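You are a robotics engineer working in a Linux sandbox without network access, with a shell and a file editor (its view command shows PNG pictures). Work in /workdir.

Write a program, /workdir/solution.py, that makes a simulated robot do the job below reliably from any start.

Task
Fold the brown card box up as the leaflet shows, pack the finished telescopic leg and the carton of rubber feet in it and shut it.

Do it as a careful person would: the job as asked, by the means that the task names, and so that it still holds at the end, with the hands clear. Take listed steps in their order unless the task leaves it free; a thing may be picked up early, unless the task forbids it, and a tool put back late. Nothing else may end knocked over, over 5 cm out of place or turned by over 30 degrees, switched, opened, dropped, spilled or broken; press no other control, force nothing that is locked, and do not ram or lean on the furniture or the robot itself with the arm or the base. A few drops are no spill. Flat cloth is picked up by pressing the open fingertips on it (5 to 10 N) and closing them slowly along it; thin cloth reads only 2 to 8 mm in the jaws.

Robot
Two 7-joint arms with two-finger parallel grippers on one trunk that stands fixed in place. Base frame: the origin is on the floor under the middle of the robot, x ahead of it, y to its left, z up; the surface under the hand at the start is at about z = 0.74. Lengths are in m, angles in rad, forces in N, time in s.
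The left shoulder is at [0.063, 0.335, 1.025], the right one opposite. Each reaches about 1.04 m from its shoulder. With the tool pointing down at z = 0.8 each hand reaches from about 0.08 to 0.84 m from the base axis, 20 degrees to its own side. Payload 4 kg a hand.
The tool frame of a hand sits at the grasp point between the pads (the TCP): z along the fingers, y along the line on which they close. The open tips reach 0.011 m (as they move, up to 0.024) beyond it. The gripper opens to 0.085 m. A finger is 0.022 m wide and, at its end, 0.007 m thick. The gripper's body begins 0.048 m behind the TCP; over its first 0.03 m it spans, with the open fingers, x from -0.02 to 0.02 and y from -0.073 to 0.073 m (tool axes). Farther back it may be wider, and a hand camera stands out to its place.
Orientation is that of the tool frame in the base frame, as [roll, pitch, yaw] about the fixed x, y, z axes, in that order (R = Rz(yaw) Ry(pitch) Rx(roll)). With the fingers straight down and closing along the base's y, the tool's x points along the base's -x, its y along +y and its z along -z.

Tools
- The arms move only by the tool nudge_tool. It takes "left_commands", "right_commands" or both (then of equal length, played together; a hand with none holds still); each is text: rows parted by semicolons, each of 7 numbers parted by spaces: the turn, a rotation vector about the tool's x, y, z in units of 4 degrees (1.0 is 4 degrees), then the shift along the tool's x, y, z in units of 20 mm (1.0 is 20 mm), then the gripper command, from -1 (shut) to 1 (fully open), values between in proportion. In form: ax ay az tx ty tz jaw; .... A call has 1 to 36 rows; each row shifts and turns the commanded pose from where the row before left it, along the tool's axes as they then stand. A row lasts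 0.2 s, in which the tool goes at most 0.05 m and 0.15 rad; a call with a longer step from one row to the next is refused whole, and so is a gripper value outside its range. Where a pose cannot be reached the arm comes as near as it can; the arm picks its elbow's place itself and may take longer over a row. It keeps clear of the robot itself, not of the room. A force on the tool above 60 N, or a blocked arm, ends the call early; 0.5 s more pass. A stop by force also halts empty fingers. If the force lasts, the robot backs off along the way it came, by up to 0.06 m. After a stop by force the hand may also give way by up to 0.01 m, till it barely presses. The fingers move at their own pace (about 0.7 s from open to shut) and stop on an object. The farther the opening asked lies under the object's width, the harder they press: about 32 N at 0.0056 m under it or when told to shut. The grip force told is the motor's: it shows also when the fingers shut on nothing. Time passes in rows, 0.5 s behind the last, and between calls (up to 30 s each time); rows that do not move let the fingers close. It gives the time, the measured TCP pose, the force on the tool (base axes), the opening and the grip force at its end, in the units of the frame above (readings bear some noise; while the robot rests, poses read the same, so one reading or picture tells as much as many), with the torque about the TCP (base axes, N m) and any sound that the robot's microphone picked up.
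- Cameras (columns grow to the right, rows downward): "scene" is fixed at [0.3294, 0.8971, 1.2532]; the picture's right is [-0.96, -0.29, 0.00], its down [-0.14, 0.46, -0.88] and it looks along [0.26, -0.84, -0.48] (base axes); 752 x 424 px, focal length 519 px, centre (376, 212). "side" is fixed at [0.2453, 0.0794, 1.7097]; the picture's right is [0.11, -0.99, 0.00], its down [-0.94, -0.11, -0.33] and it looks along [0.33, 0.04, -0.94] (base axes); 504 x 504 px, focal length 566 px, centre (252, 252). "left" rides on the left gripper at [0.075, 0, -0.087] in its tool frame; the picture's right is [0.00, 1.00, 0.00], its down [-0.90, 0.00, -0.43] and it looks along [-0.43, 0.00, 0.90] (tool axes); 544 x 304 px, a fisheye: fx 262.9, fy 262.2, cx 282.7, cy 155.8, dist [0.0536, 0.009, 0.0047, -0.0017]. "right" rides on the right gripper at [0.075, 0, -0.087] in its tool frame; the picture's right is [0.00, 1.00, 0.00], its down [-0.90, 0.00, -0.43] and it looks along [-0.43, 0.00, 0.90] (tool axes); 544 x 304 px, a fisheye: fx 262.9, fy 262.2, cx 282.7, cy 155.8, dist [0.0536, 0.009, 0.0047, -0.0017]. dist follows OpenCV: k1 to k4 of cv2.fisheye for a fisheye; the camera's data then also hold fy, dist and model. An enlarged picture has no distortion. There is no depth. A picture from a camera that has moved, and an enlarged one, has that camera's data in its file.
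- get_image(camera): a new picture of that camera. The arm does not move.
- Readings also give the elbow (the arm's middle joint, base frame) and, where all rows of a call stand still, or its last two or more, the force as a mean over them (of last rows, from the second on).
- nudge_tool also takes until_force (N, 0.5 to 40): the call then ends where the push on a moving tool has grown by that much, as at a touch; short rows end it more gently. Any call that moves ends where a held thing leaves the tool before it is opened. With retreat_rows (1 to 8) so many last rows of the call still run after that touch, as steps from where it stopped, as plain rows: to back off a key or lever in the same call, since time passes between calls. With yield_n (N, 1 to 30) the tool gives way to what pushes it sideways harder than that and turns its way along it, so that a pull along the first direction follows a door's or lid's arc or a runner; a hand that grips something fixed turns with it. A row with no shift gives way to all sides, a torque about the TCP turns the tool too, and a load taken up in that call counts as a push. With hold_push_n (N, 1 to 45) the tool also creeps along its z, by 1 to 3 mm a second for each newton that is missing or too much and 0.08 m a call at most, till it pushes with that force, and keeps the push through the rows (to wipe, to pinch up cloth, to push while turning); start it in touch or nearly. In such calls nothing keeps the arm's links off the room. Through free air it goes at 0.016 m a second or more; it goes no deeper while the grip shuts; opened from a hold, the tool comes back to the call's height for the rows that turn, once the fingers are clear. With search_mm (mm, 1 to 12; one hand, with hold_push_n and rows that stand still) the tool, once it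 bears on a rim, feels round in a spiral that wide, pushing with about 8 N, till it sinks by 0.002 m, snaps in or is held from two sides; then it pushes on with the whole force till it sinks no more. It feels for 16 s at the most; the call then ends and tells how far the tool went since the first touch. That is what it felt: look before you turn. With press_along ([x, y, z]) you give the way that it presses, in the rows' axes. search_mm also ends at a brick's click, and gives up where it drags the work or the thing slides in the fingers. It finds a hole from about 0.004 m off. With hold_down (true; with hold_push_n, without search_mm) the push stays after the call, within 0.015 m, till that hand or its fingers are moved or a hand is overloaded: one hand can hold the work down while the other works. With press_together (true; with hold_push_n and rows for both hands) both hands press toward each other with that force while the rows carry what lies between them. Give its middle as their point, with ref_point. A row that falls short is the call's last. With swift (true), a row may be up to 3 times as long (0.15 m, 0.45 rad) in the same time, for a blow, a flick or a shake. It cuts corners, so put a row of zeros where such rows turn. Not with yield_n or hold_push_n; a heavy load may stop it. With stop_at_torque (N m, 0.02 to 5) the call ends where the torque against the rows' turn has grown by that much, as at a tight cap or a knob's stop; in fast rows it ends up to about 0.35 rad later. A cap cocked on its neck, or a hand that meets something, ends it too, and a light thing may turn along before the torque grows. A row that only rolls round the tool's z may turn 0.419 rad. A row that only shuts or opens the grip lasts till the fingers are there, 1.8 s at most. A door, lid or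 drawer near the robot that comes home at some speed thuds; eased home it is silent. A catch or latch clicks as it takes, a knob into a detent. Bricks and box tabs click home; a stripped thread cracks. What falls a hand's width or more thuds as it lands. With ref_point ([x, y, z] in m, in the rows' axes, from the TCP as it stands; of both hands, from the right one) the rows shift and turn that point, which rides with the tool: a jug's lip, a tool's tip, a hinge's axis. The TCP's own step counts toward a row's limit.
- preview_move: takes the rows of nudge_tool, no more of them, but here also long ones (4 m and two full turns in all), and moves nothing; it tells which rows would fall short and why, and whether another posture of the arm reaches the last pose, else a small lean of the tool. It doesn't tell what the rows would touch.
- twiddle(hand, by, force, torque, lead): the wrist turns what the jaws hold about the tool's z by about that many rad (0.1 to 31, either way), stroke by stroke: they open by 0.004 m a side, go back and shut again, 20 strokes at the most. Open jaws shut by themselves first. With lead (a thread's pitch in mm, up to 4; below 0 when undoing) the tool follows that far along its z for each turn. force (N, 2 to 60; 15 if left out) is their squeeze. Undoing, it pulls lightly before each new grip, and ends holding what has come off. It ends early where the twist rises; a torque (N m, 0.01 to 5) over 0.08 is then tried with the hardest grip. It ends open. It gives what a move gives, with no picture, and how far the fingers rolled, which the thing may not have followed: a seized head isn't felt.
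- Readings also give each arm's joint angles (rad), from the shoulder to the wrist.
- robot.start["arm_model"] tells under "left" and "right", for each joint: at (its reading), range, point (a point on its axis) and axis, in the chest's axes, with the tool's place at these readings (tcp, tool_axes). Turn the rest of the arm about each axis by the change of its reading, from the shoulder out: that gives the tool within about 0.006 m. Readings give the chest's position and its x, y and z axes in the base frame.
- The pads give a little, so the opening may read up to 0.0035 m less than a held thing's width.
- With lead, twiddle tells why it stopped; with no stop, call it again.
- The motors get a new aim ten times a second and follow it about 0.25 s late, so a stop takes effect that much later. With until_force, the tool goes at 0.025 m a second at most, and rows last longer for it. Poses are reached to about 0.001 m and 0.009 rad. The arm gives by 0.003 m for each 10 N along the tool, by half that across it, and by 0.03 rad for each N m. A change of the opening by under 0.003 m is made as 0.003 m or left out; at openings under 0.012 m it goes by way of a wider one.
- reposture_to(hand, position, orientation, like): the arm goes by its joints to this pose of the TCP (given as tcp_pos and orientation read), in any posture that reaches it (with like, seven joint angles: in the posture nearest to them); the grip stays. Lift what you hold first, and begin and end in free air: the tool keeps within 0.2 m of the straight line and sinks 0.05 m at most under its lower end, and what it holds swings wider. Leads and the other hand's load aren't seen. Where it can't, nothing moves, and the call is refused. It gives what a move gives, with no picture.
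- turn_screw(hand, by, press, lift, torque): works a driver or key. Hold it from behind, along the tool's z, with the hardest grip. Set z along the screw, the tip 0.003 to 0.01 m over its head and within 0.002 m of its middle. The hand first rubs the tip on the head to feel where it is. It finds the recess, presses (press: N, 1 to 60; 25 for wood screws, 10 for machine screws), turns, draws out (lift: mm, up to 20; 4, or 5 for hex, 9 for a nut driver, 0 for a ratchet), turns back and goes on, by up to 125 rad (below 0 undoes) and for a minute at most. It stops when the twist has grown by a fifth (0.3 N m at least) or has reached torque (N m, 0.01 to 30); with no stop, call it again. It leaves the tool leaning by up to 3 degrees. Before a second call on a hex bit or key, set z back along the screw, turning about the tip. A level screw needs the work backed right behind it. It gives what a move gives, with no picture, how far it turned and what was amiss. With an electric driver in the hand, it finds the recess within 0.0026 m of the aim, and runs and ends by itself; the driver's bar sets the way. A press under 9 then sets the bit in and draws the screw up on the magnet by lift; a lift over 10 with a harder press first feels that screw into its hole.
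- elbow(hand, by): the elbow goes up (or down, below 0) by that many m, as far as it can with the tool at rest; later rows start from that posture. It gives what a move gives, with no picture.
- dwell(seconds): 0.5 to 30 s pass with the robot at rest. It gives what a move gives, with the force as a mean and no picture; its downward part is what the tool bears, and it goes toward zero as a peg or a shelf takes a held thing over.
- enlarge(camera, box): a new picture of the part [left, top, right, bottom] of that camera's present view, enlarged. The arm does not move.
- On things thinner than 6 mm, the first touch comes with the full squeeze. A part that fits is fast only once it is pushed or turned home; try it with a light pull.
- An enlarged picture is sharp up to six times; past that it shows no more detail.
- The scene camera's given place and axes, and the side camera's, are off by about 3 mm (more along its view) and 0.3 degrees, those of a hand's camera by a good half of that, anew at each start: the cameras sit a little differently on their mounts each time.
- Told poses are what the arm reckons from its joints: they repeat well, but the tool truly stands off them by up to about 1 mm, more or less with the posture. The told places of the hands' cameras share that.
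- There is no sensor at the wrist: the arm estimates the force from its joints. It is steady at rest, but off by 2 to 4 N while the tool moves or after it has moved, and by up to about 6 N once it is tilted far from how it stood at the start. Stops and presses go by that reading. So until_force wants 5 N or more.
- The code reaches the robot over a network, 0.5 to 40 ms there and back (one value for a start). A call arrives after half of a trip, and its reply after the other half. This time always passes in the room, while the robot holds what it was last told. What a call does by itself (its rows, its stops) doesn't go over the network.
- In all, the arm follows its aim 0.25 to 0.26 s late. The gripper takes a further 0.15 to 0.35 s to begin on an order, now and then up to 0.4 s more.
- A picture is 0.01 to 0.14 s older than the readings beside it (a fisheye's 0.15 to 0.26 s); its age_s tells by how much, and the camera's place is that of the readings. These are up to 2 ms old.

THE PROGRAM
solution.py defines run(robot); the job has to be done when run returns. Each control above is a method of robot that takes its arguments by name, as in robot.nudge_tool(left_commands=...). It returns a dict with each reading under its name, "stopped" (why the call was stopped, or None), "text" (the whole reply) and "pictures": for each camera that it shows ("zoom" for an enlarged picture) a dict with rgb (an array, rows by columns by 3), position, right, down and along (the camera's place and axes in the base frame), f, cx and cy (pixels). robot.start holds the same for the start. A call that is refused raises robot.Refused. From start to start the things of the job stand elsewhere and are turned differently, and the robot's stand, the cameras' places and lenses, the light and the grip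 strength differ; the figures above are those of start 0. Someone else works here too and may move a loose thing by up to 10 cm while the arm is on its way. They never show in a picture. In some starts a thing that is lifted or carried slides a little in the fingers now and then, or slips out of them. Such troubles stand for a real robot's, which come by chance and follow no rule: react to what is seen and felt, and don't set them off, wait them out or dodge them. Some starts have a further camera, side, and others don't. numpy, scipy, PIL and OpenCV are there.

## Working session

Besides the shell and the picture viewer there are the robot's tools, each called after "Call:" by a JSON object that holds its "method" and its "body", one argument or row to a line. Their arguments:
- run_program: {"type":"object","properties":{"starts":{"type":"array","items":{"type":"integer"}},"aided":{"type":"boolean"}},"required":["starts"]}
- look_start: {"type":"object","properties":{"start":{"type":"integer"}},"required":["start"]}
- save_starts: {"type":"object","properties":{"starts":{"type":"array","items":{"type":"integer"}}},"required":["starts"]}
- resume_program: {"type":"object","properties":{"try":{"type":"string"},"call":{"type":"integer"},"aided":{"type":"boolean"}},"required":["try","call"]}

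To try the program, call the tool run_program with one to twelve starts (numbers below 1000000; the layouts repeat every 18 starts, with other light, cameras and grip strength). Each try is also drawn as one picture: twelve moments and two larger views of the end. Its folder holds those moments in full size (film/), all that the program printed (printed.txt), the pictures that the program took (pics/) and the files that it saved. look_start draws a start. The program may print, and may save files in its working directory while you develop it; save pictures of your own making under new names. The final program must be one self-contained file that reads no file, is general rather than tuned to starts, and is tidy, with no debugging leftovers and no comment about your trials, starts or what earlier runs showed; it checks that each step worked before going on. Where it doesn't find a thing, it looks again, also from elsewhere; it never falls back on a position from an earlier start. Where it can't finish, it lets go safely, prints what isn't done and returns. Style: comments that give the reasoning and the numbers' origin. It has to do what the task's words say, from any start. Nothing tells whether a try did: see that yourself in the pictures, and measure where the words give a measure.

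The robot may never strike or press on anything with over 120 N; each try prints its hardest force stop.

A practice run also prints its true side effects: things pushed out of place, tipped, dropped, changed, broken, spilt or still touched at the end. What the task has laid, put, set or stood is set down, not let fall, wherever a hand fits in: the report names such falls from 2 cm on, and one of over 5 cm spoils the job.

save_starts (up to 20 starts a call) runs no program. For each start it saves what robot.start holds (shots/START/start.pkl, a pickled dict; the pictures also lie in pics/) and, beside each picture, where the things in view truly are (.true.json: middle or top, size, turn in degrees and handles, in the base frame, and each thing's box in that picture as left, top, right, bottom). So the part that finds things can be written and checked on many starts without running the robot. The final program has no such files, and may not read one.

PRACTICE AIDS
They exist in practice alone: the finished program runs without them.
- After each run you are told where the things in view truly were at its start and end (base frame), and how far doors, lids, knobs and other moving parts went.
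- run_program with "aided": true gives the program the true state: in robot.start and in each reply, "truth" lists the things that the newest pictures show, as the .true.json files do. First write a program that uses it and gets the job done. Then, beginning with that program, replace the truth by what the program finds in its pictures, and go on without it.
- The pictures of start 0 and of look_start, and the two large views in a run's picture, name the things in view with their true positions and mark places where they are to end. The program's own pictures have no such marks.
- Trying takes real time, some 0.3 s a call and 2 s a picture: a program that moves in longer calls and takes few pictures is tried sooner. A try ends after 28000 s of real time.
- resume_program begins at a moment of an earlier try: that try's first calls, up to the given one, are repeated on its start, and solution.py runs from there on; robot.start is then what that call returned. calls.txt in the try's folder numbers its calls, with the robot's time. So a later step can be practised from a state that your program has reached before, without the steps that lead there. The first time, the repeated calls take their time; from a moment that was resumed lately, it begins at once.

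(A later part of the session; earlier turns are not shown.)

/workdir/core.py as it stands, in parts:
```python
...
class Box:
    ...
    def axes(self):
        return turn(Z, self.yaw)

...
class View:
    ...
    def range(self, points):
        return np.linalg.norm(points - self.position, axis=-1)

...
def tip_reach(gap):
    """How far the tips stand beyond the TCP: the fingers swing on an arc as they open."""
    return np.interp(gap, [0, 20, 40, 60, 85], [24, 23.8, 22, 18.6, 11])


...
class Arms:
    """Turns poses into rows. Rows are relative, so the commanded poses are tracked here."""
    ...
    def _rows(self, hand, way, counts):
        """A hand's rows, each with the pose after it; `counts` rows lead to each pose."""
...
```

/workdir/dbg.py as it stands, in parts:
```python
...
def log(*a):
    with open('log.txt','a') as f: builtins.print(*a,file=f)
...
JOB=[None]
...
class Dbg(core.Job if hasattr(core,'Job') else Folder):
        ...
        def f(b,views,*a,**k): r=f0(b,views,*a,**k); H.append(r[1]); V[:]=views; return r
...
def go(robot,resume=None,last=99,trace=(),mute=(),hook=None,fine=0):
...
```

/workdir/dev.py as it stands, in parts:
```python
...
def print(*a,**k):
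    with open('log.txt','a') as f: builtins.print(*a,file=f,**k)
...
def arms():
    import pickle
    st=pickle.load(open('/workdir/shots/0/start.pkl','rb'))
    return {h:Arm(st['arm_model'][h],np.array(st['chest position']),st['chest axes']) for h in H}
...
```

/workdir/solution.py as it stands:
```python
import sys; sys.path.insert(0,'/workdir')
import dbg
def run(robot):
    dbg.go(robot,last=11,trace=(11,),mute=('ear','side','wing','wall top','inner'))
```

```bash
cd /workdir && cp core.py solution.py && awk '/== step 10/,0' runs/075_start113/log.txt | cut -c1-200 | head -70; sed -n '372,402p' runs/074_start113/calls.txt | tr '\n' ';'; grep -n "get_image" runs/074_start113/calls.txt | awk -F: '{print $1}' | tr '\n' ' '
```

```text
== step 10 flap in call 359 t=616 real=436
  loc 385 [371.2 190.5   0.7] err [-0.1  3.4 -0.7] hits 145 0.97 x1 f 58/56
  CHECK flap True got 54 true 56 from 35: 48 29 28 38 44 49 116 128 59 50 50 50 48 47
  done 385 L(284 27 149)F(1 0 0)w0G34 R(186 -41 6)F(-10 -9 44)w0G32  box 11 -3 37 32 bw=32 lf=56
  worst gap 141@379 joint 40lj6@360 elbowy -112@369 j6 43@373
== step 11 leg and carton packed call 385 t=669 real=472
  . 386 L(285 27 149)F(0 0 0)w0G34 R(184 -44 7)F(0 1 4)w0G32 g194 box 11 -3 37 32 bw=32 lf=56
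  . 387 L(285 28 149)F(1 0 0)w0G34 R(183 -46 145)F(-1 -2 1)w0G32 g158 box 11 -3 37 32 bw=32 lf=56
  . 388 L(285 28 149)F(1 0 -0)w0G33 R(-34 -180 169)F(-1 -2 0)w0G32 g283 box 11 -3 37 32 fw=90 lf=56
  loc 391 [371.4 186.5   1.4] err [ 0.  -1.6  0.4] hits 156 0.99 x1 f 32/32
  . 392 L(12 -19 157)F(3 -2 0)w40G0 R(-35 -175 169)F(0 -1 1)w0G32 g198 box 11 1 37 32 bw=32 fw=90
  . 393 L(11 -19 157)F(3 -2 0)w40G0 R(-35 -175 169)F(0 -1 1)w0G32 g198 box 11 1 37 32 bw=32 fw=90
  . 394 L(-28 -20 96)F(1 -1 1)w40G0 R(-35 -175 169)F(0 -1 1)w0G32 g195 box 11 1 37 32 bw=32 fw=90
  . 395 L(-28 -20 96)F(1 -1 2)w10G42 R(-35 -175 169)F(0 -1 1)w0G32 g196 box 10 0 37 32 bw=33 fw=90
  . 396 L(-63 -20 32)F(1 -0 -0)w10G42 R(-35 -175 169)F(1 -1 1)w0G32 g159 box 1 0 2 0 bw=34 fw=90
  . 397 L(-63 -20 32)F(0 0 1)w10G42 R(-174 -89 169)F(-1 -1 1)w0G32 g132 box -1 1 2 0 bw=34 fw=90
  . 398 L(-64 -20 32)F(-0 1 -0)w32G0 R(-174 -89 169)F(-1 -1 1)w0G31 g132 box 0 -0 1 0 bw=34 fw=90
  . 399 L(-62 -20 175)F(0 -2 -2)w32G0 R(-174 -89 169)F(-1 -1 1)w0G32 g132 box 0 -0 1 0 bw=34 fw=90
  loc 402 [416.9 187.2  39.6] err [-1.7 -2.5 -0.1] hits 230 0.94 x1 bw 34/34
  . 403 L(-60 -19 178)F(1 -0 -2)w32G0 R(-172 -88 169)F(-1 -2 1)w0G32 g132 box 2 2 1 0 bw=34 fw=90
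  . 404 L(154 199 202)F(-0 -2 1)w0G30 R(-172 -88 169)F(-1 -1 1)w0G32 g392 box 2 2 1 0 fw=90 lf=56
  . 405 L(153 198 202)F(-0 -2 1)w0G30 R(-172 -88 174)F(-0 -1 1)w0G32 g391 box 2 2 1 0 fw=90 lf=56
  . 406 L(153 198 202)F(-0 -2 1)w0G30 R(-135 -325 259)F(-1 -1 1)w85G0 g585 box 2 2 1 0 bw=34 lf=56
   leg search 410 63 true [399. -71. 760. 181.   0.] err [ 0. -1. -2. -1.  0.]
  . 411 L(153 198 202)F(-0 -2 1)w0G30 R(-147 -149 174)F(0 -1 0)w85G0 g438 box 2 2 1 0 bw=34 fw=90 lf=56
  . 414 L(153 198 202)F(0 -1 1)w0G30 R(-212 -226 175)F(1 -0 2)w85G0 g534 box 2 2 1 0 bw=34 fw=90 lf=56
   leg search 416 58 true [399. -71. 760. 181.   0.] err [-3. -1. -2. -1.  0.]
   leg fit 416 48 true [399. -71. 760. 181.   0.] err [ 0.5 -0.5 -1.  -0.   2. ]
  . 417 L(153 198 202)F(0 -1 1)w0G30 R(-179 -188 175)F(-1 1 0)w36G0 g483 box 2 2 1 0 bw=34 fw=90 lf=56
  . 418 L(153 198 202)F(0 -1 1)w0G31 R(-180 -188 71)F(-1 -1 1)w36G0 g504 box 2 2 1 0 bw=34 fw=90 lf=56
   leg fit 420 50 true [399. -71. 760. 181.   0.] err [ 0.5 -0.5 -1.  -0.   2. ]
  . 421 L(153 198 202)F(0 -1 1)w0G30 R(-180 -188 47)F(-1 0 1)w36G0 g508 box 2 2 1 0 fw=90 lf=56
  . 422 L(153 198 202)F(0 -1 1)w0G30 R(-179 -188 12)F(-1 1 2)w36G0 g508 box 2 2 1 0 fw=90 lf=56
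  . 423 L(153 198 202)F(0 -1 1)w0G30 R(-180 -188 10)F(-1 0 2)w16G32 g508 box 2 2 1 0 fw=90 lf=56
  inhand 424 fin [ 1.1  0.4 14.2] tilt 2 w 16.0
  . 424 L(153 198 202)F(-0 -1 1)w0G30 R(-180 -188 44)F(-0 0 -1)w16G32 g509 box 2 2 1 0 fw=90 lf=56
  . 425 L(153 198 202)F(-0 -1 1)w0G30 R(-146 -151 43)F(-1 -0 0)w16G32 g467 box 2 2 1 0 fw=90 lf=56
  . 426 L(153 198 202)F(-0 -1 1)w0G30 R(-145 -151 78)F(-0 -0 -1)w16G32 g465 box 2 2 1 0 fw=90 lf=56
  . 427 L(153 198 202)F(-0 -1 1)w0G31 R(-1 0 76)F(0 -0 1)w16G32 g258 box 2 2 1 0 bw=34 fw=90
  loc 431 [415.2 191.3  39.6] err [-0.3  1.7 -0.1] hits 315 0.92 x1 bw 33/34
   leg fit 431 31 true [417. 185. 826. 130.   2.] err [ 0.1  1.9 -2.5 -0.4 -0.8]
   leg fit 431 57 true [417. 185. 826. 130.   2.] err [-0.7 -0.2  0.9 -0.4  0.5]
  . 432 L(152 194 202)F(-0 -1 1)w0G30 R(36 2 76)F(-1 0 0)w16G33 g231 box 1 -2 1 0 bw=34 fw=90
  . 433 L(152 194 202)F(-0 -1 1)w0G30 R(37 1 4)F(-0 -0 1)w16G32 g232 box 1 -2 1 0 bw=34 fw=90
  . 434 L(152 194 202)F(-0 -1 1)w0G30 R(36 1 5)F(0 -1 0)w27G0 g232 box 1 -2 1 0 bw=34 fw=90
  . 435 L(152 194 202)F(-0 -1 1)w0G30 R(36 0 176)F(0 -0 -1)w27G0 g229 box 1 -2 1 0 bw=34 fw=90 lf=56
  loc 438 [416.2 190.   39.7] err [-0.5  0.1  0. ] hits 229 0.98 x1 bw 33/34
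   leg fit 438 54 true [443. 214. 754. 130.   0.] err [-0.9 -0.9  0.  -0.8  0. ]
  . 439 L(152 199 200)F(1 -1 1)w0G30 R(36 2 175)F(0 -1 -1)w27G0 g233 box 1 -1 1 0 bw=34 fw=90 lf=56
  . 440 L(152 199 200)F(0 -1 1)w0G30 R(-137 -328 259)F(1 -0 1)w85G0 g591 box 1 -1 1 0 bw=34 fw=90 lf=56
   carton search 444 55 true [ 397. -133.  760.  181.    0.] err [ 2.  1. -2. -1.  0.]
  . 445 L(152 199 200)F(1 -0 1)w0G31 R(-258 -205 176)F(1 -0 1)w85G0 g523 box 1 -1 1 0 bw=34 fw=90 lf=56
  . 448 L(152 199 200)F(1 -0 1)w0G30 R(-181 -270 175)F(-1 -2 1)w85G0 g560 box 1 -1 1 0 bw=34 fw=90 lf=56
   carton search 450 56 true [ 397. -133.  760.  181.    0.] err [ 2.  1. -2. -1.  0.]
   carton fit 450 59 true [ 397. -133.  760.  181.    0.] err [ 0.5  0.  -1.5  0.5  2.5]
  . 451 L(152 199 200)F(1 -0 1)w0G30 R(-221 -237 176)F(-2 -0 1)w85G0 g547 box 1 -1 1 0 bw=34 fw=90 lf=56
  . 452 L(152 199 200)F(1 -0 0)w0G30 R(-222 -236 77)F(-1 0 1)w85G0 g558 box 1 -1 1 0 bw=34 fw=90 lf=56
   carton fit 454 58 true [ 397. -133.  760.  181.    0.] err [ 0.5  0.  -1.5  0.5  2.5]
  . 455 L(152 199 200)F(1 -0 1)w0G30 R(-222 -237 52)F(1 -0 0)w85G0 g562 box 1 -1 1 0 bw=34 fw=90 lf=56
  . 456 L(152 199 200)F(1 -0 0)w0G30 R(-222 -236 17)F(-1 -1 1)w85G0 g566 box 1 -1 1 0 bw=34 fw=90 lf=56
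  . 457 L(152 199 200)F(1 -0 0)w0G31 R(-222 -236 11)F(-0 -0 1)w63G25 g566 box 1 -1 1 0 bw=34 fw=90 lf=56
  inhand 458 car [ 0.  -0.5  8.3] tilt 0 w 62.7
  . 458 L(152 199 200)F(1 -0 0)w0G31 R(-221 -236 46)F(-1 -1 0)w63G24 g561 box 1 -1 1 0 bw=34 fw=90 lf=56
  . 459 L(152 199 200)F(1 -0 1)w0G30 R(-144 -153 47)F(-0 1 1)w63G25 g460 box 1 -1 1 0 bw=34 fw=90 lf=56
  . 460 L(152 199 200)F(1 -0 0)w0G30 R(-144 -153 72)F(-0 0 0)w63G24 g460 box 1 -1 1 0 bw=34 fw=90 lf=56
  . 461 L(152 199 200)F(1 -0 0)w0G30 R(-1 -1 71)F(-1 -0 0)w63G24 g251 box 1 -1 1 0 bw=34 fw=90 lf=56
  loc 465 [416.4 190.7  39.7] err [0.1 0.5 0. ] hits 329 0.95 x1 bw 33/34
  . 466 L(152 198 200)F(1 -0 1)w0G31 R(-10 -1 72)F(-0 -0 -0)w63G25 g257 box 0 -1 1 0 bw=34 fw=90 lf=56
  . 467 L(151 198 200)F(1 -0 1)w0G31 R(-9 -1 5)F(0 -1 2)w63G25 g256 box 0 -1 1 0 bw=34 fw=90 lf=56
  . 468 L(152 198 200)F(1 0 0)w0G31 R(-10 -1 9)F(-1 -0 2)w76G0 g257 box 0 -1 1 0 bw=34 fw=90 lf=56
372 648.1 s nudge_tool;373 648.9 s nudge_tool;374 651.0 s nudge_tool;375 652.3 s nudge_tool;376 655.5 s nudge_tool;377 658.2 s nudge_tool;378 664.8 s dwell;379 666.3 s nudge_tool;380 668.0 s nudge_tool;381 669.0 s dwell;382 669.1 s get_image;383 669.1 s get_image;384 669.2 s get_image;385 670.3 s nudge_tool;386 671.8 s nudge_tool;387 675.2 s nudge_tool;388 676.2 s dwell;389 676.3 s get_image;390 676.3 s get_image;391 680.5 s nudge_tool;392 681.3 s nudge_tool;393 684.8 s nudge_tool;394 686.7 s nudge_tool;395 689.1 s nudge_tool;396 692.0 s nudge_tool;397 694.2 s nudge_tool;398 695.8 s nudge_tool;399 698.0 s nudge_tool;400 698.7 s nudge_tool;401 703.5 s nudge_tool;402 706.6 s nudge_tool;7 8 9 10 13 14 18 19 30 31 38 39 62 63 64 73 74 97 98 99 113 114 115 129 130 131 140 141 154 155 156 170 171 172 181 182 207 208 209 219 220 246 247 248 256 257 258 264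 265 276 277 284 285 294 295 296 321 322 323 332 333 356 357 358 382 383 384 389 390 404 405 406 407 411 412 413 416 419 423 432 433 434 440 441 445 446 447 450 453 457 466 467 468 474 475 481 482 490 491 492 508 509 510 
```

```bash
cd /workdir && sed -n '388,402p' runs/075_start113/calls.txt | tr '\n' ';'; cat > solution.py <<'EOF'
import sys; sys.path.insert(0,'/workdir')
import dbg, numpy as np
def run(robot):
    print(robot.start['text'][:1500])
    for c in ('scene','side','left','right'): robot.get_image(camera=c)
    r=robot.nudge_tool(left_commands='; '.join(['0 0 0 0 0 0 -0.2471']*6))
    print(r['text'][:1500])
    for c in ('scene','side','left','right'): robot.get_image(camera=c)
EOF
```

```text
388 675.4 s nudge_tool;389 676.5 s dwell;390 676.5 s get_image;391 676.6 s get_image;392 680.8 s nudge_tool;393 681.5 s nudge_tool;394 685.0 s nudge_tool;395 687.0 s nudge_tool;396 689.3 s nudge_tool;397 692.2 s nudge_tool;398 694.4 s nudge_tool;399 695.9 s nudge_tool;400 697.0 s dwell;401 697.0 s get_image;402 697.1 s get_image;
```

Call:
{"method": "resume_program", "body": {
  "try": "074_start113",
  "call": 396
}}

```text
start 113: the program ran to its end; ended at 695 s after 9 calls; force stops 0; side effects: none; picture: runs/076_start113/film.png
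truly, at the start (base frame, m): brown card box middle [0.401, 0.14, 0.741], turned -90.0 degrees; finished telescopic leg middle [0.399, -0.071, 0.76], turned 1.0 degrees; brown card box inside top [0.403, 0.14, 0.743], turned -90.0 degrees; carton of rubber feet middle [0.397, -0.133, 0.76], turned 1.0 degrees; brown card box left back ear middle [0.495, 0.263, 0.741], turned to 0.0 degrees (shut 90.0, open 0.0); brown card box left lid wing middle [0.586, 0.251, 0.741], turned to 0.0 degrees (shut 90.0, open 0.0); brown card box left side middle [0.402, 0.264, 0.741], turned to 0.0 degrees (shut 90.0, open 0.0); order board middle [0.406, -0.103, 0.752], turned -89.0 degrees; brown card box back wall middle [0.495, 0.14, 0.741], turned to -0.0 degrees (shut 90.0, open 0.0); brown card box lid middle [0.583, 0.14, 0.741], turned to -0.0 degrees (shut 90.0, open 0.0); brown card box lid flap middle [0.666, 0.139, 0.741], turned to 0.0 degrees (shut 90.0, open 0.0); brown card box left front ear middle [0.309, 0.264, 0.741], turned to -0.0 degrees (shut 90.0, open 0.0); brown card box right side middle [0.401, 0.017, 0.741], turned to 0.0 degrees (shut 90.0, open 0.0); brown card box right back ear middle [0.493, 0.017, 0.741], turned to 0.0 degrees (shut 90.0, open 0.0); box leaflet middle [0.826, 0.182, 0.873], turned -86.0 degrees; brown card box right front ear middle [0.308, 0.018, 0.741], turned to -0.0 degrees (shut 90.0, open 0.0)
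truly, at the end (base frame, m): brown card box middle [0.416, 0.191, 0.741], turned -50.0 degrees; finished telescopic leg middle [0.399, -0.071, 0.76], turned 1.0 degrees; brown card box inside top [0.417, 0.192, 0.743], turned -50.0 degrees; carton of rubber feet middle [0.397, -0.133, 0.76], turned 1.0 degrees; brown card box wall top middle [0.367, 0.15, 0.795], turned to 83.9 degrees (shut 90.0, open 0.0); brown card box inner wall middle [0.37, 0.153, 0.769], turned to 95.3 degrees (shut 90.0, open 0.0); brown card box front wall middle [0.364, 0.148, 0.768], turned to 89.5 degrees (shut 90.0, open 0.0); brown card box right front ear middle [0.41, 0.099, 0.768], turned to 89.6 degrees (shut 90.0, open 0.0); brown card box right side middle [0.477, 0.116, 0.768], turned to 89.8 degrees (shut 90.0, open 0.0); brown card box left side middle [0.354, 0.265, 0.768], turned to 90.0 degrees (shut 90.0, open 0.0); brown card box right back ear middle [0.509, 0.181, 0.768], turned to 86.3 degrees (shut 90.0, open 0.0); brown card box back wall middle [0.484, 0.247, 0.757], turned to 35.5 degrees (shut 90.0, open 0.0); brown card box left back ear middle [0.423, 0.284, 0.768], turned to 86.0 degrees (shut 90.0, open 0.0); brown card box lid middle [0.539, 0.293, 0.808], turned to -0.6 degrees (shut 90.0, open 0.0); brown card box right lid wing middle [0.591, 0.216, 0.825], turned to 87.7 degrees (shut 90.0, open 0.0); order board middle [0.406, -0.103, 0.752], turned -89.0 degrees
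truly, parts that move: brown card box left back ear turns from 90 (shut) to 0 (open) degrees: 0 at the start, -44.1 to 149.6 on the way, 86 at the end; brown card box left lid wing turns from 90 (shut) to 0 (open) degrees: 0 at the start, -0.1 to 150.1 on the way, 88.1 at the end; brown card box left side turns from 90 (shut) to 0 (open) degrees: 0 at the start, 0 to 150.7 on the way, 90 at the end; brown card box back wall turns from 90 (shut) to 0 (open) degrees: -0 at the start, -0.8 to 90.7 on the way, 35.5 at the end; brown card box lid turns from 90 (shut) to 0 (open) degrees: -0 at the start, -0.6 to 0.5 on the way, -0.6 at the end; brown card box lid flap turns from 90 (shut) to 0 (open) degrees: 0 at the start, 0 to 99.4 on the way, 56.9 at the end; brown card box left front ear turns from 90 (shut) to 0 (open) degrees: -0 at the start, -44.1 to 147.7 on the way, 89.6 at the end; brown card box right side turns from 90 (shut) to 0 (open) degrees: 0 at the start, -0.1 to 146.9 on the way, 89.8 at the end
clock: 692.0
left_tcp_pos: [0.381, 0.1338, 0.7948]
left_orientation: [3.133, 0.0, -0.876]
left_contact_force: [-1.7, -1.0, 3.2]
left_torque: [0.03, -0.16, -0.03]
left_gripper_width: 0.0095
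left_grasp_force: 41.1
left_joint angles: [0.419, 0.578, -0.164, 2.068, 0.166, 0.511, 0.173]
left_elbow: [0.271, 0.242, 1.3782]
right_tcp_pos: [0.342, 0.0109, 0.9342]
right_orientation: [3.133, 0.009, -0.002]
right_contact_force: [-0.6, -0.8, 0.2]
right_torque: [0.02, 0.12, 0.0]
right_gripper_width: 0.0
right_grasp_force: 31.8
right_joint angles: [0.826, 0.438, -0.072, 1.677, 0.033, 1.04, -0.909]
right_elbow: [0.1849, -0.2031, 1.406]
left joints allow a turn about the tool's z of: [3.84, -4.538]
chest position: [-0.0002, 0.0001, 1.0247]
chest axes: [[1.0, 0.0, 0.0001], [0.0, 1.0, 0.0], [-0.0001, 0.0, 1.0]]
clock: 694.4
left_tcp_pos: [0.3811, 0.1337, 0.7938]
left_orientation: [3.133, 0.009, -0.876]
left_contact_force: [-0.3, -1.0, 0.4]
left_mean force: [-0.48, -0.92, 0.76]
left_torque: [0.37, 0.17, -0.02]
left_gripper_width: 0.0325
left_grasp_force: 0.2
left_joint angles: [0.424, 0.583, -0.162, 2.059, 0.168, 0.522, 0.169]
left_elbow: [0.2719, 0.24, 1.377]
right_tcp_pos: [0.3421, 0.0109, 0.9341]
right_orientation: [3.133, 0.009, -0.002]
right_contact_force: [-0.6, -0.8, 0.3]
right_mean force: [-0.5, -0.87, 0.22]
right_torque: [0.02, 0.12, 0.01]
right_gripper_width: 0.0
right_grasp_force: 31.5
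right_joint angles: [0.826, 0.438, -0.072, 1.677, 0.033, 1.04, -0.909]
right_elbow: [0.1849, -0.2031, 1.406]
left joints allow a turn about the tool's z of: [3.84, -4.538]
chest position: [-0.0001, 0.0001, 1.0247]
chest axes: [[1.0, 0.0, 0.0], [0.0, 1.0, 0.0], [0.0, 0.0, 1.0]]
```

```bash
cd /workdir && grep worst runs/075_start113/log.txt; cat > solution.py <<'EOF'
import sys; sys.path.insert(0,'/workdir')
import dbg, numpy as np
def run(robot):
    for k in range(7):
        r=robot.nudge_tool(left_commands='0 0 0 0 0 -1.0 -0.2471')
        print(k,r['stopped'],r['left_tcp_pos'],r['left_contact_force'],r['right_tcp_pos'],r['right_contact_force'])
        if r['stopped'] or np.linalg.norm(r['right_contact_force'])>8: break
    for c in ('scene','side','left','right'): robot.get_image(camera=c)
EOF
```

```text
  worst gap 166@59 joint 21lj4@36 elbowy -270@15 j6 20@47
  worst gap 166@94 joint 21lj4@91 elbowy -144@69 j6 21@91
  worst gap 175@105 joint 17lj4@111 elbowy -122@101 j6 25@106
  worst gap 180@121 joint 31lj4@124 elbowy -122@117 j6 25@117
  worst gap 178@147 joint 22lj4@151 elbowy -170@143 j6 23@152
  worst gap 180@163 joint 22lj4@158 elbowy -174@159 j6 23@158
  worst gap 139@236 joint 17rj7@224 elbowy -112@211 j6 23@174
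  worst gap 148@260 joint 34rj7@260 elbowy -138@267 j6 19@274
  worst gap 159@317 joint 37rj6@320 elbowy -121@299 j6 41@306
  worst gap 159@352 joint 37rj6@325 elbowy -134@328 j6 41@349
  worst gap 141@379 joint 40lj6@360 elbowy -112@369 j6 43@373
  worst gap 132@398 joint 13lj4@396 elbowy -300@445 j6 23@396
```

Call:
{"method": "resume_program", "body": {
  "try": "074_start113",
  "call": 397
}}

```text
start 113: the program ran to its end; ended at 700 s after 11 calls; force stops 0; side effects: none; picture: runs/077_start113/film.png
truly, at the start (base frame, m): brown card box middle [0.401, 0.14, 0.741], turned -90.0 degrees; finished telescopic leg middle [0.399, -0.071, 0.76], turned 1.0 degrees; brown card box inside top [0.403, 0.14, 0.743], turned -90.0 degrees; carton of rubber feet middle [0.397, -0.133, 0.76], turned 1.0 degrees; brown card box left back ear middle [0.495, 0.263, 0.741], turned to 0.0 degrees (shut 90.0, open 0.0); brown card box left lid wing middle [0.586, 0.251, 0.741], turned to 0.0 degrees (shut 90.0, open 0.0); brown card box left side middle [0.402, 0.264, 0.741], turned to 0.0 degrees (shut 90.0, open 0.0); order board middle [0.406, -0.103, 0.752], turned -89.0 degrees; brown card box back wall middle [0.495, 0.14, 0.741], turned to -0.0 degrees (shut 90.0, open 0.0); brown card box lid middle [0.583, 0.14, 0.741], turned to -0.0 degrees (shut 90.0, open 0.0); brown card box lid flap middle [0.666, 0.139, 0.741], turned to 0.0 degrees (shut 90.0, open 0.0); brown card box left front ear middle [0.309, 0.264, 0.741], turned to -0.0 degrees (shut 90.0, open 0.0); brown card box right side middle [0.401, 0.017, 0.741], turned to 0.0 degrees (shut 90.0, open 0.0); brown card box right back ear middle [0.493, 0.017, 0.741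], turned to 0.0 degrees (shut 90.0, open 0.0); box leaflet middle [0.826, 0.182, 0.873], turned -86.0 degrees; brown card box right front ear middle [0.308, 0.018, 0.741], turned to -0.0 degrees (shut 90.0, open 0.0)
truly, at the end (base frame, m): brown card box middle [0.416, 0.191, 0.741], turned -50.0 degrees; finished telescopic leg middle [0.399, -0.071, 0.76], turned 1.0 degrees; brown card box inside top [0.417, 0.192, 0.743], turned -50.0 degrees; carton of rubber feet middle [0.397, -0.133, 0.76], turned 1.0 degrees; brown card box wall top middle [0.367, 0.15, 0.795], turned to 83.9 degrees (shut 90.0, open 0.0); brown card box inner wall middle [0.37, 0.153, 0.769], turned to 95.3 degrees (shut 90.0, open 0.0); brown card box front wall middle [0.364, 0.148, 0.768], turned to 89.5 degrees (shut 90.0, open 0.0); brown card box right side middle [0.477, 0.117, 0.768], turned to 89.8 degrees (shut 90.0, open 0.0); brown card box left side middle [0.354, 0.265, 0.768], turned to 90.0 degrees (shut 90.0, open 0.0); brown card box right back ear middle [0.509, 0.181, 0.768], turned to 86.3 degrees (shut 90.0, open 0.0); brown card box left back ear middle [0.423, 0.284, 0.768], turned to 86.0 degrees (shut 90.0, open 0.0); brown card box back wall middle [0.484, 0.247, 0.757], turned to 35.5 degrees (shut 90.0, open 0.0); order board middle [0.406, -0.103, 0.752], turned -89.0 degrees; brown card box right lid wing middle [0.592, 0.216, 0.825], turned to 87.7 degrees (shut 90.0, open 0.0); brown card box lid middle [0.539, 0.293, 0.808], turned to -0.6 degrees (shut 90.0, open 0.0); brown card box left lid wing middle [0.473, 0.359, 0.825], turned to 88.1 degrees (shut 90.0, open 0.0)
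truly, parts that move: brown card box left back ear turns from 90 (shut) to 0 (open) degrees: 0 at the start, 0 to 86 on the way, 86 at the end; brown card box left lid wing turns from 90 (shut) to 0 (open) degrees: 0 at the start, 0 to 88.1 on the way, 88.1 at the end; brown card box left side turns from 90 (shut) to 0 (open) degrees: 0 at the start, 0 to 90 on the way, 90 at the end; brown card box back wall turns from 90 (shut) to 0 (open) degrees: -0 at the start, -0 to 35.5 on the way, 35.5 at the end; brown card box lid turns from 90 (shut) to 0 (open) degrees: -0 at the start, -0.6 to -0 on the way, -0.6 at the end; brown card box lid flap turns from 90 (shut) to 0 (open) degrees: 0 at the start, 0 to 0 on the way, 0 at the end; brown card box left front ear turns from 90 (shut) to 0 (open) degrees: -0 at the start, -0 to -0 on the way, -0 at the end; brown card box right side turns from 90 (shut) to 0 (open) degrees: 0 at the start, 0 to 89.8 on the way, 89.8 at the end
0 None [0.3815, 0.1339, 0.8141] [0.6, -0.4, -0.3] [0.3419, 0.0109, 0.9342] [-0.4, -1.0, 0.1]
1 None [0.3816, 0.1342, 0.8339] [1.4, 1.0, -0.3] [0.342, 0.0109, 0.9342] [-0.5, -0.8, 0.1]
2 None [0.3816, 0.1332, 0.8543] [0.9, 0.1, 0.8] [0.3419, 0.0109, 0.9342] [-0.5, -0.9, 0.1]
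3 None [0.3826, 0.1344, 0.8745] [0.8, -1.0, 0.4] [0.342, 0.0109, 0.9342] [-0.4, -0.9, 0.0]
4 None [0.3821, 0.1346, 0.8938] [0.9, 1.0, -0.9] [0.3419, 0.0109, 0.9342] [-0.5, -0.7, 0.0]
5 None [0.3827, 0.1338, 0.9138] [-0.1, 0.3, -0.2] [0.3419, 0.0109, 0.9342] [-0.4, -0.8, 0.1]
6 None [0.3812, 0.1355, 0.9286] [-0.7, 1.8, -12.4] [0.3449, 0.0124, 0.9426] [1.2, -3.3, 12.5]
```

```bash
cd /workdir && cp core.py solution.py && ls runs/077_start113/pics && python - <<'EOF'
from PIL import Image
import glob
fs=sorted(glob.glob('runs/077_start113/pics/*.png'))[-4:]
ims=[Image.open(f).convert('RGB') for f in fs]; print(fs)
W=Image.new('RGB',(1300,820))
W.paste(ims[0],(0,0)); W.paste(ims[1],(760,0)); W.paste(ims[2],(0,510)); W.paste(ims[3],(600,510)); W.save('v1.png')
EOF
```

```text
453_scene.json
453_scene.png
454_side.json
454_side.png
455_left.json
455_left.png
456_right.json
456_right.png
['runs/077_start113/pics/453_scene.png', 'runs/077_start113/pics/454_side.png', 'runs/077_start113/pics/455_left.png', 'runs/077_start113/pics/456_right.png']
```

View /workdir/v1.png

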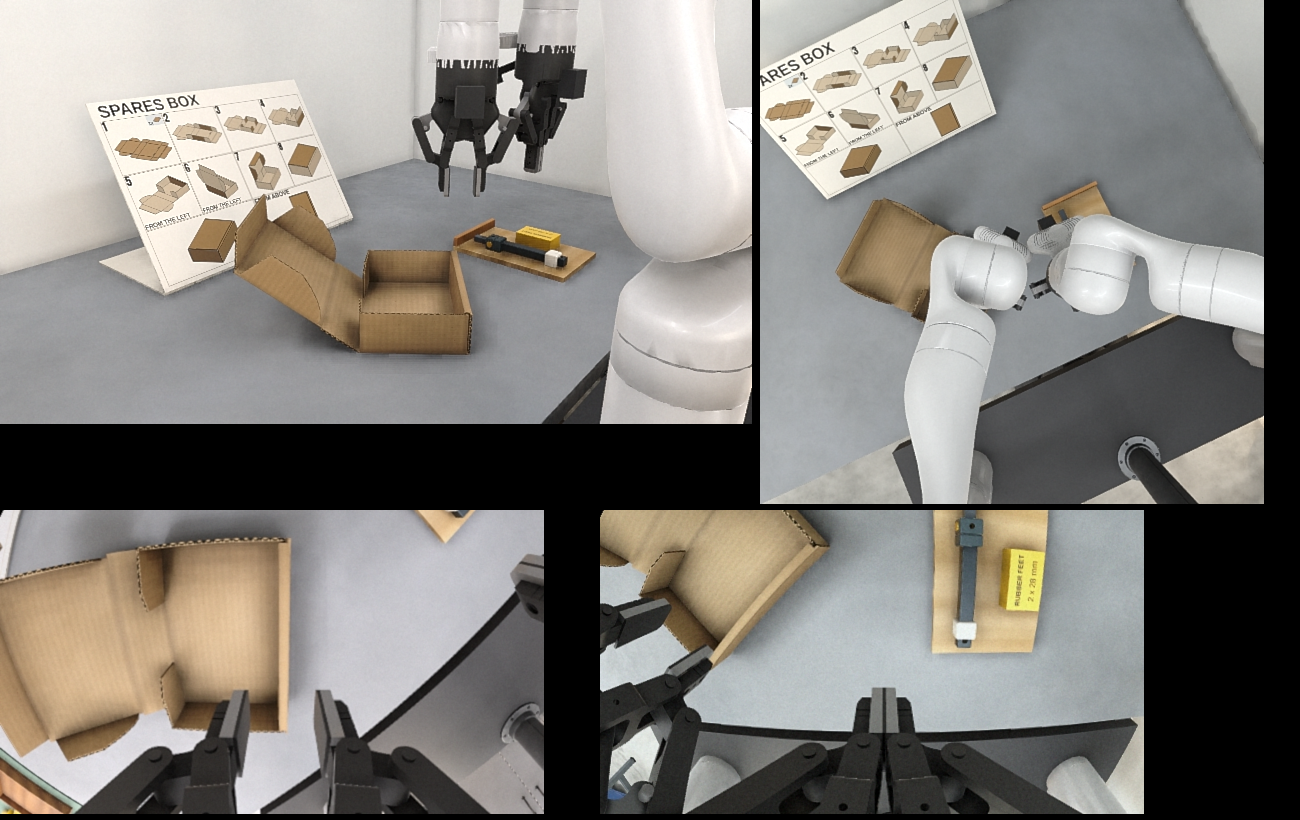

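```bash
cd /workdir && cat >> dbg.py <<'EOF'

def hand_balls(p):
    g=p.gap; r=tip_reach(g); kn=np.interp(g,(0,85),(49,59)); B=[]
    for s in (-1,1):
        B+=[(0,s*(g/2+3),r-9,10,'tip'),(0,s*(g/2+5),r-28,12,'pad'),(0,s*(g/2+5+kn)/2,r-50,15,'link'),(0,s*kn,-58,15,'knuckle'),(0,s*(kn-10),-80,16,'knuckle'),(58,s*30,-170,18,'vision')]
    B+=[(0,0,-100,40,'palm'),(0,0,-135,42,'palm'),(75,0,-87,26,'cam'),(50,0,-110,20,'mount'),(-58,0,-100,24,'block'),(58,0,-170,18,'vision')]
    B+=[(0,0,z,46,'wrist') for z in (-170,-200,-230,-260,-290,-320)]
    P=np.array([b[:3] for b in B],float); return p.tcp+P@p.axes.T,np.array([b[3] for b in B]),[b[4] for b in B]
def clearance(a,b):
    P,r,n=hand_balls(a); Q,q,m=hand_balls(b); D=np.linalg.norm(P[:,None]-Q[None],axis=2)-r[:,None]-q[None]; i,j=np.unravel_index(D.argmin(),D.shape); return D[i,j],n[i]+'-'+m[j]
def watch_hands(limit=30):
    pl=core.Arms._play
    def _play(arms,ways,speed,spin,options):
        rows={h:[p for _,p in arms._rows(h,w,[10]*len(w))] for h,w in ways.items()}; n=len(next(iter(rows.values())))
        L=[rows.get(h,[arms.aim[h]]*n) for h in ('left','right')]; C=[clearance(a,b) for a,b in zip(*L)]; k=int(np.argmin([c[0] for c in C]))
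        if C[k][0]<limit:
            st=[f.name for f in traceback.extract_stack() if f.filename.endswith('core.py') and f.name not in ('move','move_both','do','<lambda>','shift')]
            log('  NEAR',JOB[0].robot.n+1,'%.0f'%C[k][0],C[k][1],'at %d/%d'%(k+1,n),'+'.join(ways),'>'.join(st))
        return pl(arms,ways,speed,spin,options)
    core.Arms._play=_play
EOF
cat > solution.py <<'EOF'
import sys; sys.path.insert(0,'/workdir')
import dbg
def run(robot):
    dbg.watch_hands(40)
    dbg.go(robot,mute=('ear','side','wing','wall top','inner'))
EOF
```

```text
(no output)
```

Call:
{"method": "run_program", "body": {
  "starts": [113,0,7],
  "aided": true
}}

```text
start 113: the program ran to its end; ended at 866 s after 510 calls; force stops 0; side effects: none; picture: runs/078_start113/film.png
truly, at the start (base frame, m): brown card box middle [0.401, 0.14, 0.741], turned -90.0 degrees; finished telescopic leg middle [0.399, -0.071, 0.76], turned 1.0 degrees; brown card box inside top [0.403, 0.14, 0.743], turned -90.0 degrees; carton of rubber feet middle [0.397, -0.133, 0.76], turned 1.0 degrees; brown card box left back ear middle [0.495, 0.263, 0.741], turned to 0.0 degrees (shut 90.0, open 0.0); brown card box left lid wing middle [0.586, 0.251, 0.741], turned to 0.0 degrees (shut 90.0, open 0.0); brown card box left side middle [0.402, 0.264, 0.741], turned to 0.0 degrees (shut 90.0, open 0.0); order board middle [0.406, -0.103, 0.752], turned -89.0 degrees; brown card box back wall middle [0.495, 0.14, 0.741], turned to -0.0 degrees (shut 90.0, open 0.0); brown card box lid middle [0.583, 0.14, 0.741], turned to -0.0 degrees (shut 90.0, open 0.0); brown card box lid flap middle [0.666, 0.139, 0.741], turned to 0.0 degrees (shut 90.0, open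 0.0); brown card box left front ear middle [0.309, 0.264, 0.741], turned to -0.0 degrees (shut 90.0, open 0.0); brown card box right side middle [0.401, 0.017, 0.741], turned to 0.0 degrees (shut 90.0, open 0.0); brown card box right back ear middle [0.493, 0.017, 0.741], turned to 0.0 degrees (shut 90.0, open 0.0); box leaflet middle [0.826, 0.182, 0.873], turned -86.0 degrees; brown card box right front ear middle [0.308, 0.018, 0.741], turned to -0.0 degrees (shut 90.0, open 0.0)
truly, at the end (base frame, m): brown card box middle [0.413, 0.19, 0.741], turned -50.0 degrees; finished telescopic leg middle [0.441, 0.211, 0.754], turned -50.0 degrees; brown card box inside top [0.415, 0.191, 0.743], turned -50.0 degrees; carton of rubber feet middle [0.406, 0.184, 0.754], turned -50.0 degrees; brown card box left back ear middle [0.419, 0.282, 0.768], turned to 89.5 degrees (shut 90.0, open 0.0); brown card box left lid wing middle [0.357, 0.264, 0.776], turned to 88.0 degrees (shut 90.0, open 0.0); brown card box wall top middle [0.365, 0.149, 0.795], turned to 83.4 degrees (shut 90.0, open 0.0); brown card box left side middle [0.351, 0.264, 0.768], turned to 89.8 degrees (shut 90.0, open 0.0); brown card box right lid wing middle [0.476, 0.122, 0.776], turned to 88.0 degrees (shut 90.0, open 0.0); brown card box lid flap middle [0.371, 0.155, 0.774], turned to 88.0 degrees (shut 90.0, open 0.0); brown card box front wall middle [0.362, 0.147, 0.768], turned to 89.5 degrees (shut 90.0, open 0.0); brown card box right side middle [0.475, 0.116, 0.768], turned to 89.6 degrees (shut 90.0, open 0.0); brown card box inner wall middle [0.367, 0.152, 0.769], turned to 95.8 degrees (shut 90.0, open 0.0); order board middle [0.406, -0.103, 0.752], turned -89.0 degrees; brown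 card box lid middle [0.419, 0.195, 0.795], turned to 91.6 degrees (shut 90.0, open 0.0); brown card box back wall middle [0.465, 0.234, 0.768], turned to 87.5 degrees (shut 90.0, open 0.0)
truly, parts that move: brown card box left back ear turns from 90 (shut) to 0 (open) degrees: 0 at the start, -45 to 148.5 on the way, 89.5 at the end; brown card box left lid wing turns from 90 (shut) to 0 (open) degrees: 0 at the start, -0.1 to 149.9 on the way, 88 at the end; brown card box left side turns from 90 (shut) to 0 (open) degrees: 0 at the start, 0 to 151 on the way, 89.8 at the end; brown card box back wall turns from 90 (shut) to 0 (open) degrees: -0 at the start, -1.1 to 90.6 on the way, 87.5 at the end; brown card box lid turns from 90 (shut) to 0 (open) degrees: -0 at the start, -0.5 to 91.6 on the way, 91.6 at the end; brown card box lid flap turns from 90 (shut) to 0 (open) degrees: 0 at the start, 0 to 108.2 on the way, 88 at the end; brown card box left front ear turns from 90 (shut) to 0 (open) degrees: -0 at the start, -45.1 to 149 on the way, 89.6 at the end; brown card box right side turns from 90 (shut) to 0 (open) degrees: 0 at the start, -0.1 to 146.8 on the way, 89.6 at the end

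start 0: the program ran to its end; ended at 864 s after 529 calls; force stops 0; side effects: none; picture: runs/078_start0/film.png
truly, at the start (base frame, m): brown card box middle [0.522, 0.211, 0.741], turned -55.0 degrees; finished telescopic leg middle [0.57, -0.09, 0.76], turned -58.0 degrees; brown card box inside top [0.523, 0.212, 0.743], turned -55.0 degrees; carton of rubber feet middle [0.516, -0.119, 0.76], turned -58.0 degrees; order board middle [0.546, -0.112, 0.752], turned -148.0 degrees; brown card box left back ear middle [0.526, 0.365, 0.741], turned to 0.0 degrees (shut 90.0, open 0.0); brown card box left side middle [0.45, 0.311, 0.741], turned to -0.0 degrees (shut 90.0, open 0.0); brown card box left lid wing middle [0.608, 0.408, 0.741], turned to 0.0 degrees (shut 90.0, open 0.0); brown card box back wall middle [0.598, 0.265, 0.741], turned to -0.0 degrees (shut 90.0, open 0.0); brown card box right front ear middle [0.517, 0.057, 0.741], turned to -0.0 degrees (shut 90.0, open 0.0); brown card box lid middle [0.67, 0.315, 0.741], turned to -0.0 degrees (shut 90.0, open 0.0); brown card box left front ear middle [0.375, 0.258, 0.741], turned to -0.0 degrees (shut 90.0, open 0.0); brown card box front wall middle [0.445, 0.157, 0.741], turned to -0.0 degrees (shut 90.0, open 0.0); brown card box right side middle [0.593, 0.11, 0.741], turned to -0.0 degrees (shut 90.0, open 0.0); brown card box lid flap middle [0.738, 0.363, 0.741], turned to 0.0 degrees (shut 90.0, open 0.0); brown card box wall top middle [0.421, 0.14, 0.741], turned to -0.0 degrees (shut 90.0, open 0.0)
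truly, at the end (base frame, m): brown card box middle [0.429, 0.206, 0.741], turned -50.0 degrees; finished telescopic leg middle [0.455, 0.231, 0.754], turned -51.0 degrees; brown card box inside top [0.431, 0.208, 0.743], turned -50.0 degrees; carton of rubber feet middle [0.422, 0.202, 0.754], turned -51.0 degrees; brown card box left back ear middle [0.435, 0.299, 0.768], turned to 89.5 degrees (shut 90.0, open 0.0); brown card box left lid wing middle [0.373, 0.28, 0.775], turned to 88.1 degrees (shut 90.0, open 0.0); brown card box wall top middle [0.38, 0.166, 0.795], turned to 83.7 degrees (shut 90.0, open 0.0); brown card box left side middle [0.368, 0.281, 0.768], turned to 89.7 degrees (shut 90.0, open 0.0); brown card box right lid wing middle [0.491, 0.138, 0.775], turned to 87.9 degrees (shut 90.0, open 0.0); brown card box front wall middle [0.378, 0.164, 0.768], turned to 89.5 degrees (shut 90.0, open 0.0); brown card box lid flap middle [0.387, 0.171, 0.774], turned to 87.8 degrees (shut 90.0, open 0.0); brown card box right side middle [0.491, 0.132, 0.768], turned to 89.3 degrees (shut 90.0, open 0.0); brown card box inner wall middle [0.383, 0.168, 0.769], turned to 95.5 degrees (shut 90.0, open 0.0); brown card box lid middle [0.435, 0.211, 0.795], turned to 91.9 degrees (shut 90.0, open 0.0); brown card box back wall middle [0.481, 0.25, 0.768], turned to 87.6 degrees (shut 90.0, open 0.0); brown card box right back ear middle [0.521, 0.195, 0.768], turned to 89.4 degrees (shut 90.0, open 0.0)
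truly, parts that move: brown card box left back ear turns from 90 (shut) to 0 (open) degrees: 0 at the start, -42.5 to 150.9 on the way, 89.5 at the end; brown card box left side turns from 90 (shut) to 0 (open) degrees: -0 at the start, -0 to 150.4 on the way, 89.7 at the end; brown card box left lid wing turns from 90 (shut) to 0 (open) degrees: 0 at the start, -0.1 to 150.6 on the way, 88.1 at the end; brown card box back wall turns from 90 (shut) to 0 (open) degrees: -0 at the start, -1.6 to 90.5 on the way, 87.6 at the end; brown card box right front ear turns from 90 (shut) to 0 (open) degrees: -0 at the start, -27.1 to 150.7 on the way, 89.6 at the end; brown card box lid turns from 90 (shut) to 0 (open) degrees: -0 at the start, -0.6 to 91.9 on the way, 91.9 at the end; brown card box left front ear turns from 90 (shut) to 0 (open) degrees: -0 at the start, -42.6 to 147.6 on the way, 89.6 at the end; brown card box front wall turns from 90 (shut) to 0 (open) degrees: -0 at the start, -0 to 90.9 on the way, 89.5 at the end

start 7: the program ran to its end; ended at 860 s after 528 calls; force stops 0; side effects: none; picture: runs/078_start7/film.png
truly, at the start (base frame, m): brown card box middle [0.394, 0.157, 0.741], turned -30.0 degrees; finished telescopic leg middle [0.385, -0.185, 0.76], turned -99.0 degrees; brown card box inside top [0.395, 0.158, 0.743], turned -30.0 degrees; carton of rubber feet middle [0.324, -0.172, 0.76], turned -99.0 degrees; order board middle [0.352, -0.186, 0.752], turned 171.0 degrees; brown card box back wall middle [0.441, 0.237, 0.741], turned to -0.0 degrees (shut 90.0, open 0.0); brown card box lid middle [0.485, 0.314, 0.741], turned to -0.0 degrees (shut 90.0, open 0.0); brown card box right front ear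 middle [0.455, 0.015, 0.741], turned to -0.0 degrees (shut 90.0, open 0.0); brown card box right back ear middle [0.547, 0.175, 0.741], turned to 0.0 degrees (shut 90.0, open 0.0); brown card box right lid wing middle [0.583, 0.261, 0.741], turned to 0.0 degrees (shut 90.0, open 0.0); brown card box lid flap middle [0.526, 0.386, 0.741], turned to 0.0 degrees (shut 90.0, open 0.0); brown card box left lid wing middle [0.389, 0.372, 0.741], turned to 0.0 degrees (shut 90.0, open 0.0); brown card box right side middle [0.501, 0.095, 0.741], turned to -0.0 degrees (shut 90.0, open 0.0); brown card box left back ear middle [0.334, 0.298, 0.741], turned to 0.0 degrees (shut 90.0, open 0.0); brown card box left side middle [0.287, 0.218, 0.741], turned to -0.0 degrees (shut 90.0, open 0.0); brown card box inner wall middle [0.318, 0.024, 0.741], turned to 0.0 degrees (shut 90.0, open 0.0)
truly, at the end (base frame, m): brown card box middle [0.379, 0.189, 0.741], turned -50.0 degrees; finished telescopic leg middle [0.407, 0.214, 0.754], turned -51.0 degrees; brown card box inside top [0.38, 0.19, 0.743], turned -50.0 degrees; carton of rubber feet middle [0.37, 0.181, 0.754], turned -51.0 degrees; brown card box left back ear middle [0.385, 0.282, 0.768], turned to 89.5 degrees (shut 90.0, open 0.0); brown card box left lid wing middle [0.323, 0.263, 0.776], turned to 88.1 degrees (shut 90.0, open 0.0); brown card box wall top middle [0.33, 0.149, 0.795], turned to 87.0 degrees (shut 90.0, open 0.0); brown card box left side middle [0.317, 0.264, 0.768], turned to 90.0 degrees (shut 90.0, open 0.0); brown card box right lid wing middle [0.441, 0.12, 0.776], turned to 88.0 degrees (shut 90.0, open 0.0); brown card box lid flap middle [0.337, 0.154, 0.774], turned to 87.9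 degrees (shut 90.0, open 0.0); brown card box front wall middle [0.328, 0.147, 0.768], turned to 89.5 degrees (shut 90.0, open 0.0); brown card box right side middle [0.441, 0.115, 0.768], turned to 89.7 degrees (shut 90.0, open 0.0); brown card box inner wall middle [0.333, 0.151, 0.769], turned to 92.2 degrees (shut 90.0, open 0.0); brown card box lid middle [0.385, 0.194, 0.795], turned to 91.7 degrees (shut 90.0, open 0.0); brown card box back wall middle [0.431, 0.233, 0.768], turned to 87.6 degrees (shut 90.0, open 0.0); brown card box right back ear middle [0.471, 0.178, 0.768], turned to 89.5 degrees (shut 90.0, open 0.0)
truly, parts that move: brown card box back wall turns from 90 (shut) to 0 (open) degrees: -0 at the start, -1.4 to 90.5 on the way, 87.6 at the end; brown card box lid turns from 90 (shut) to 0 (open) degrees: -0 at the start, -0.5 to 91.7 on the way, 91.7 at the end; brown card box right front ear turns from 90 (shut) to 0 (open) degrees: -0 at the start, -27.9 to 150.4 on the way, 89.6 at the end; brown card box right back ear turns from 90 (shut) to 0 (open) degrees: 0 at the start, -27.9 to 149.6 on the way, 89.5 at the end; brown card box right lid wing turns from 90 (shut) to 0 (open) degrees: 0 at the start, 0 to 148.5 on the way, 88 at the end; brown card box lid flap turns from 90 (shut) to 0 (open) degrees: 0 at the start, 0 to 108.5 on the way, 87.9 at the end; brown card box left lid wing turns from 90 (shut) to 0 (open) degrees: 0 at the start, -0.1 to 150.4 on the way, 88.1 at the end; brown card box right side turns from 90 (shut) to 0 (open) degrees: -0 at the start, -0 to 146.8 on the way, 89.7 at the end
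```

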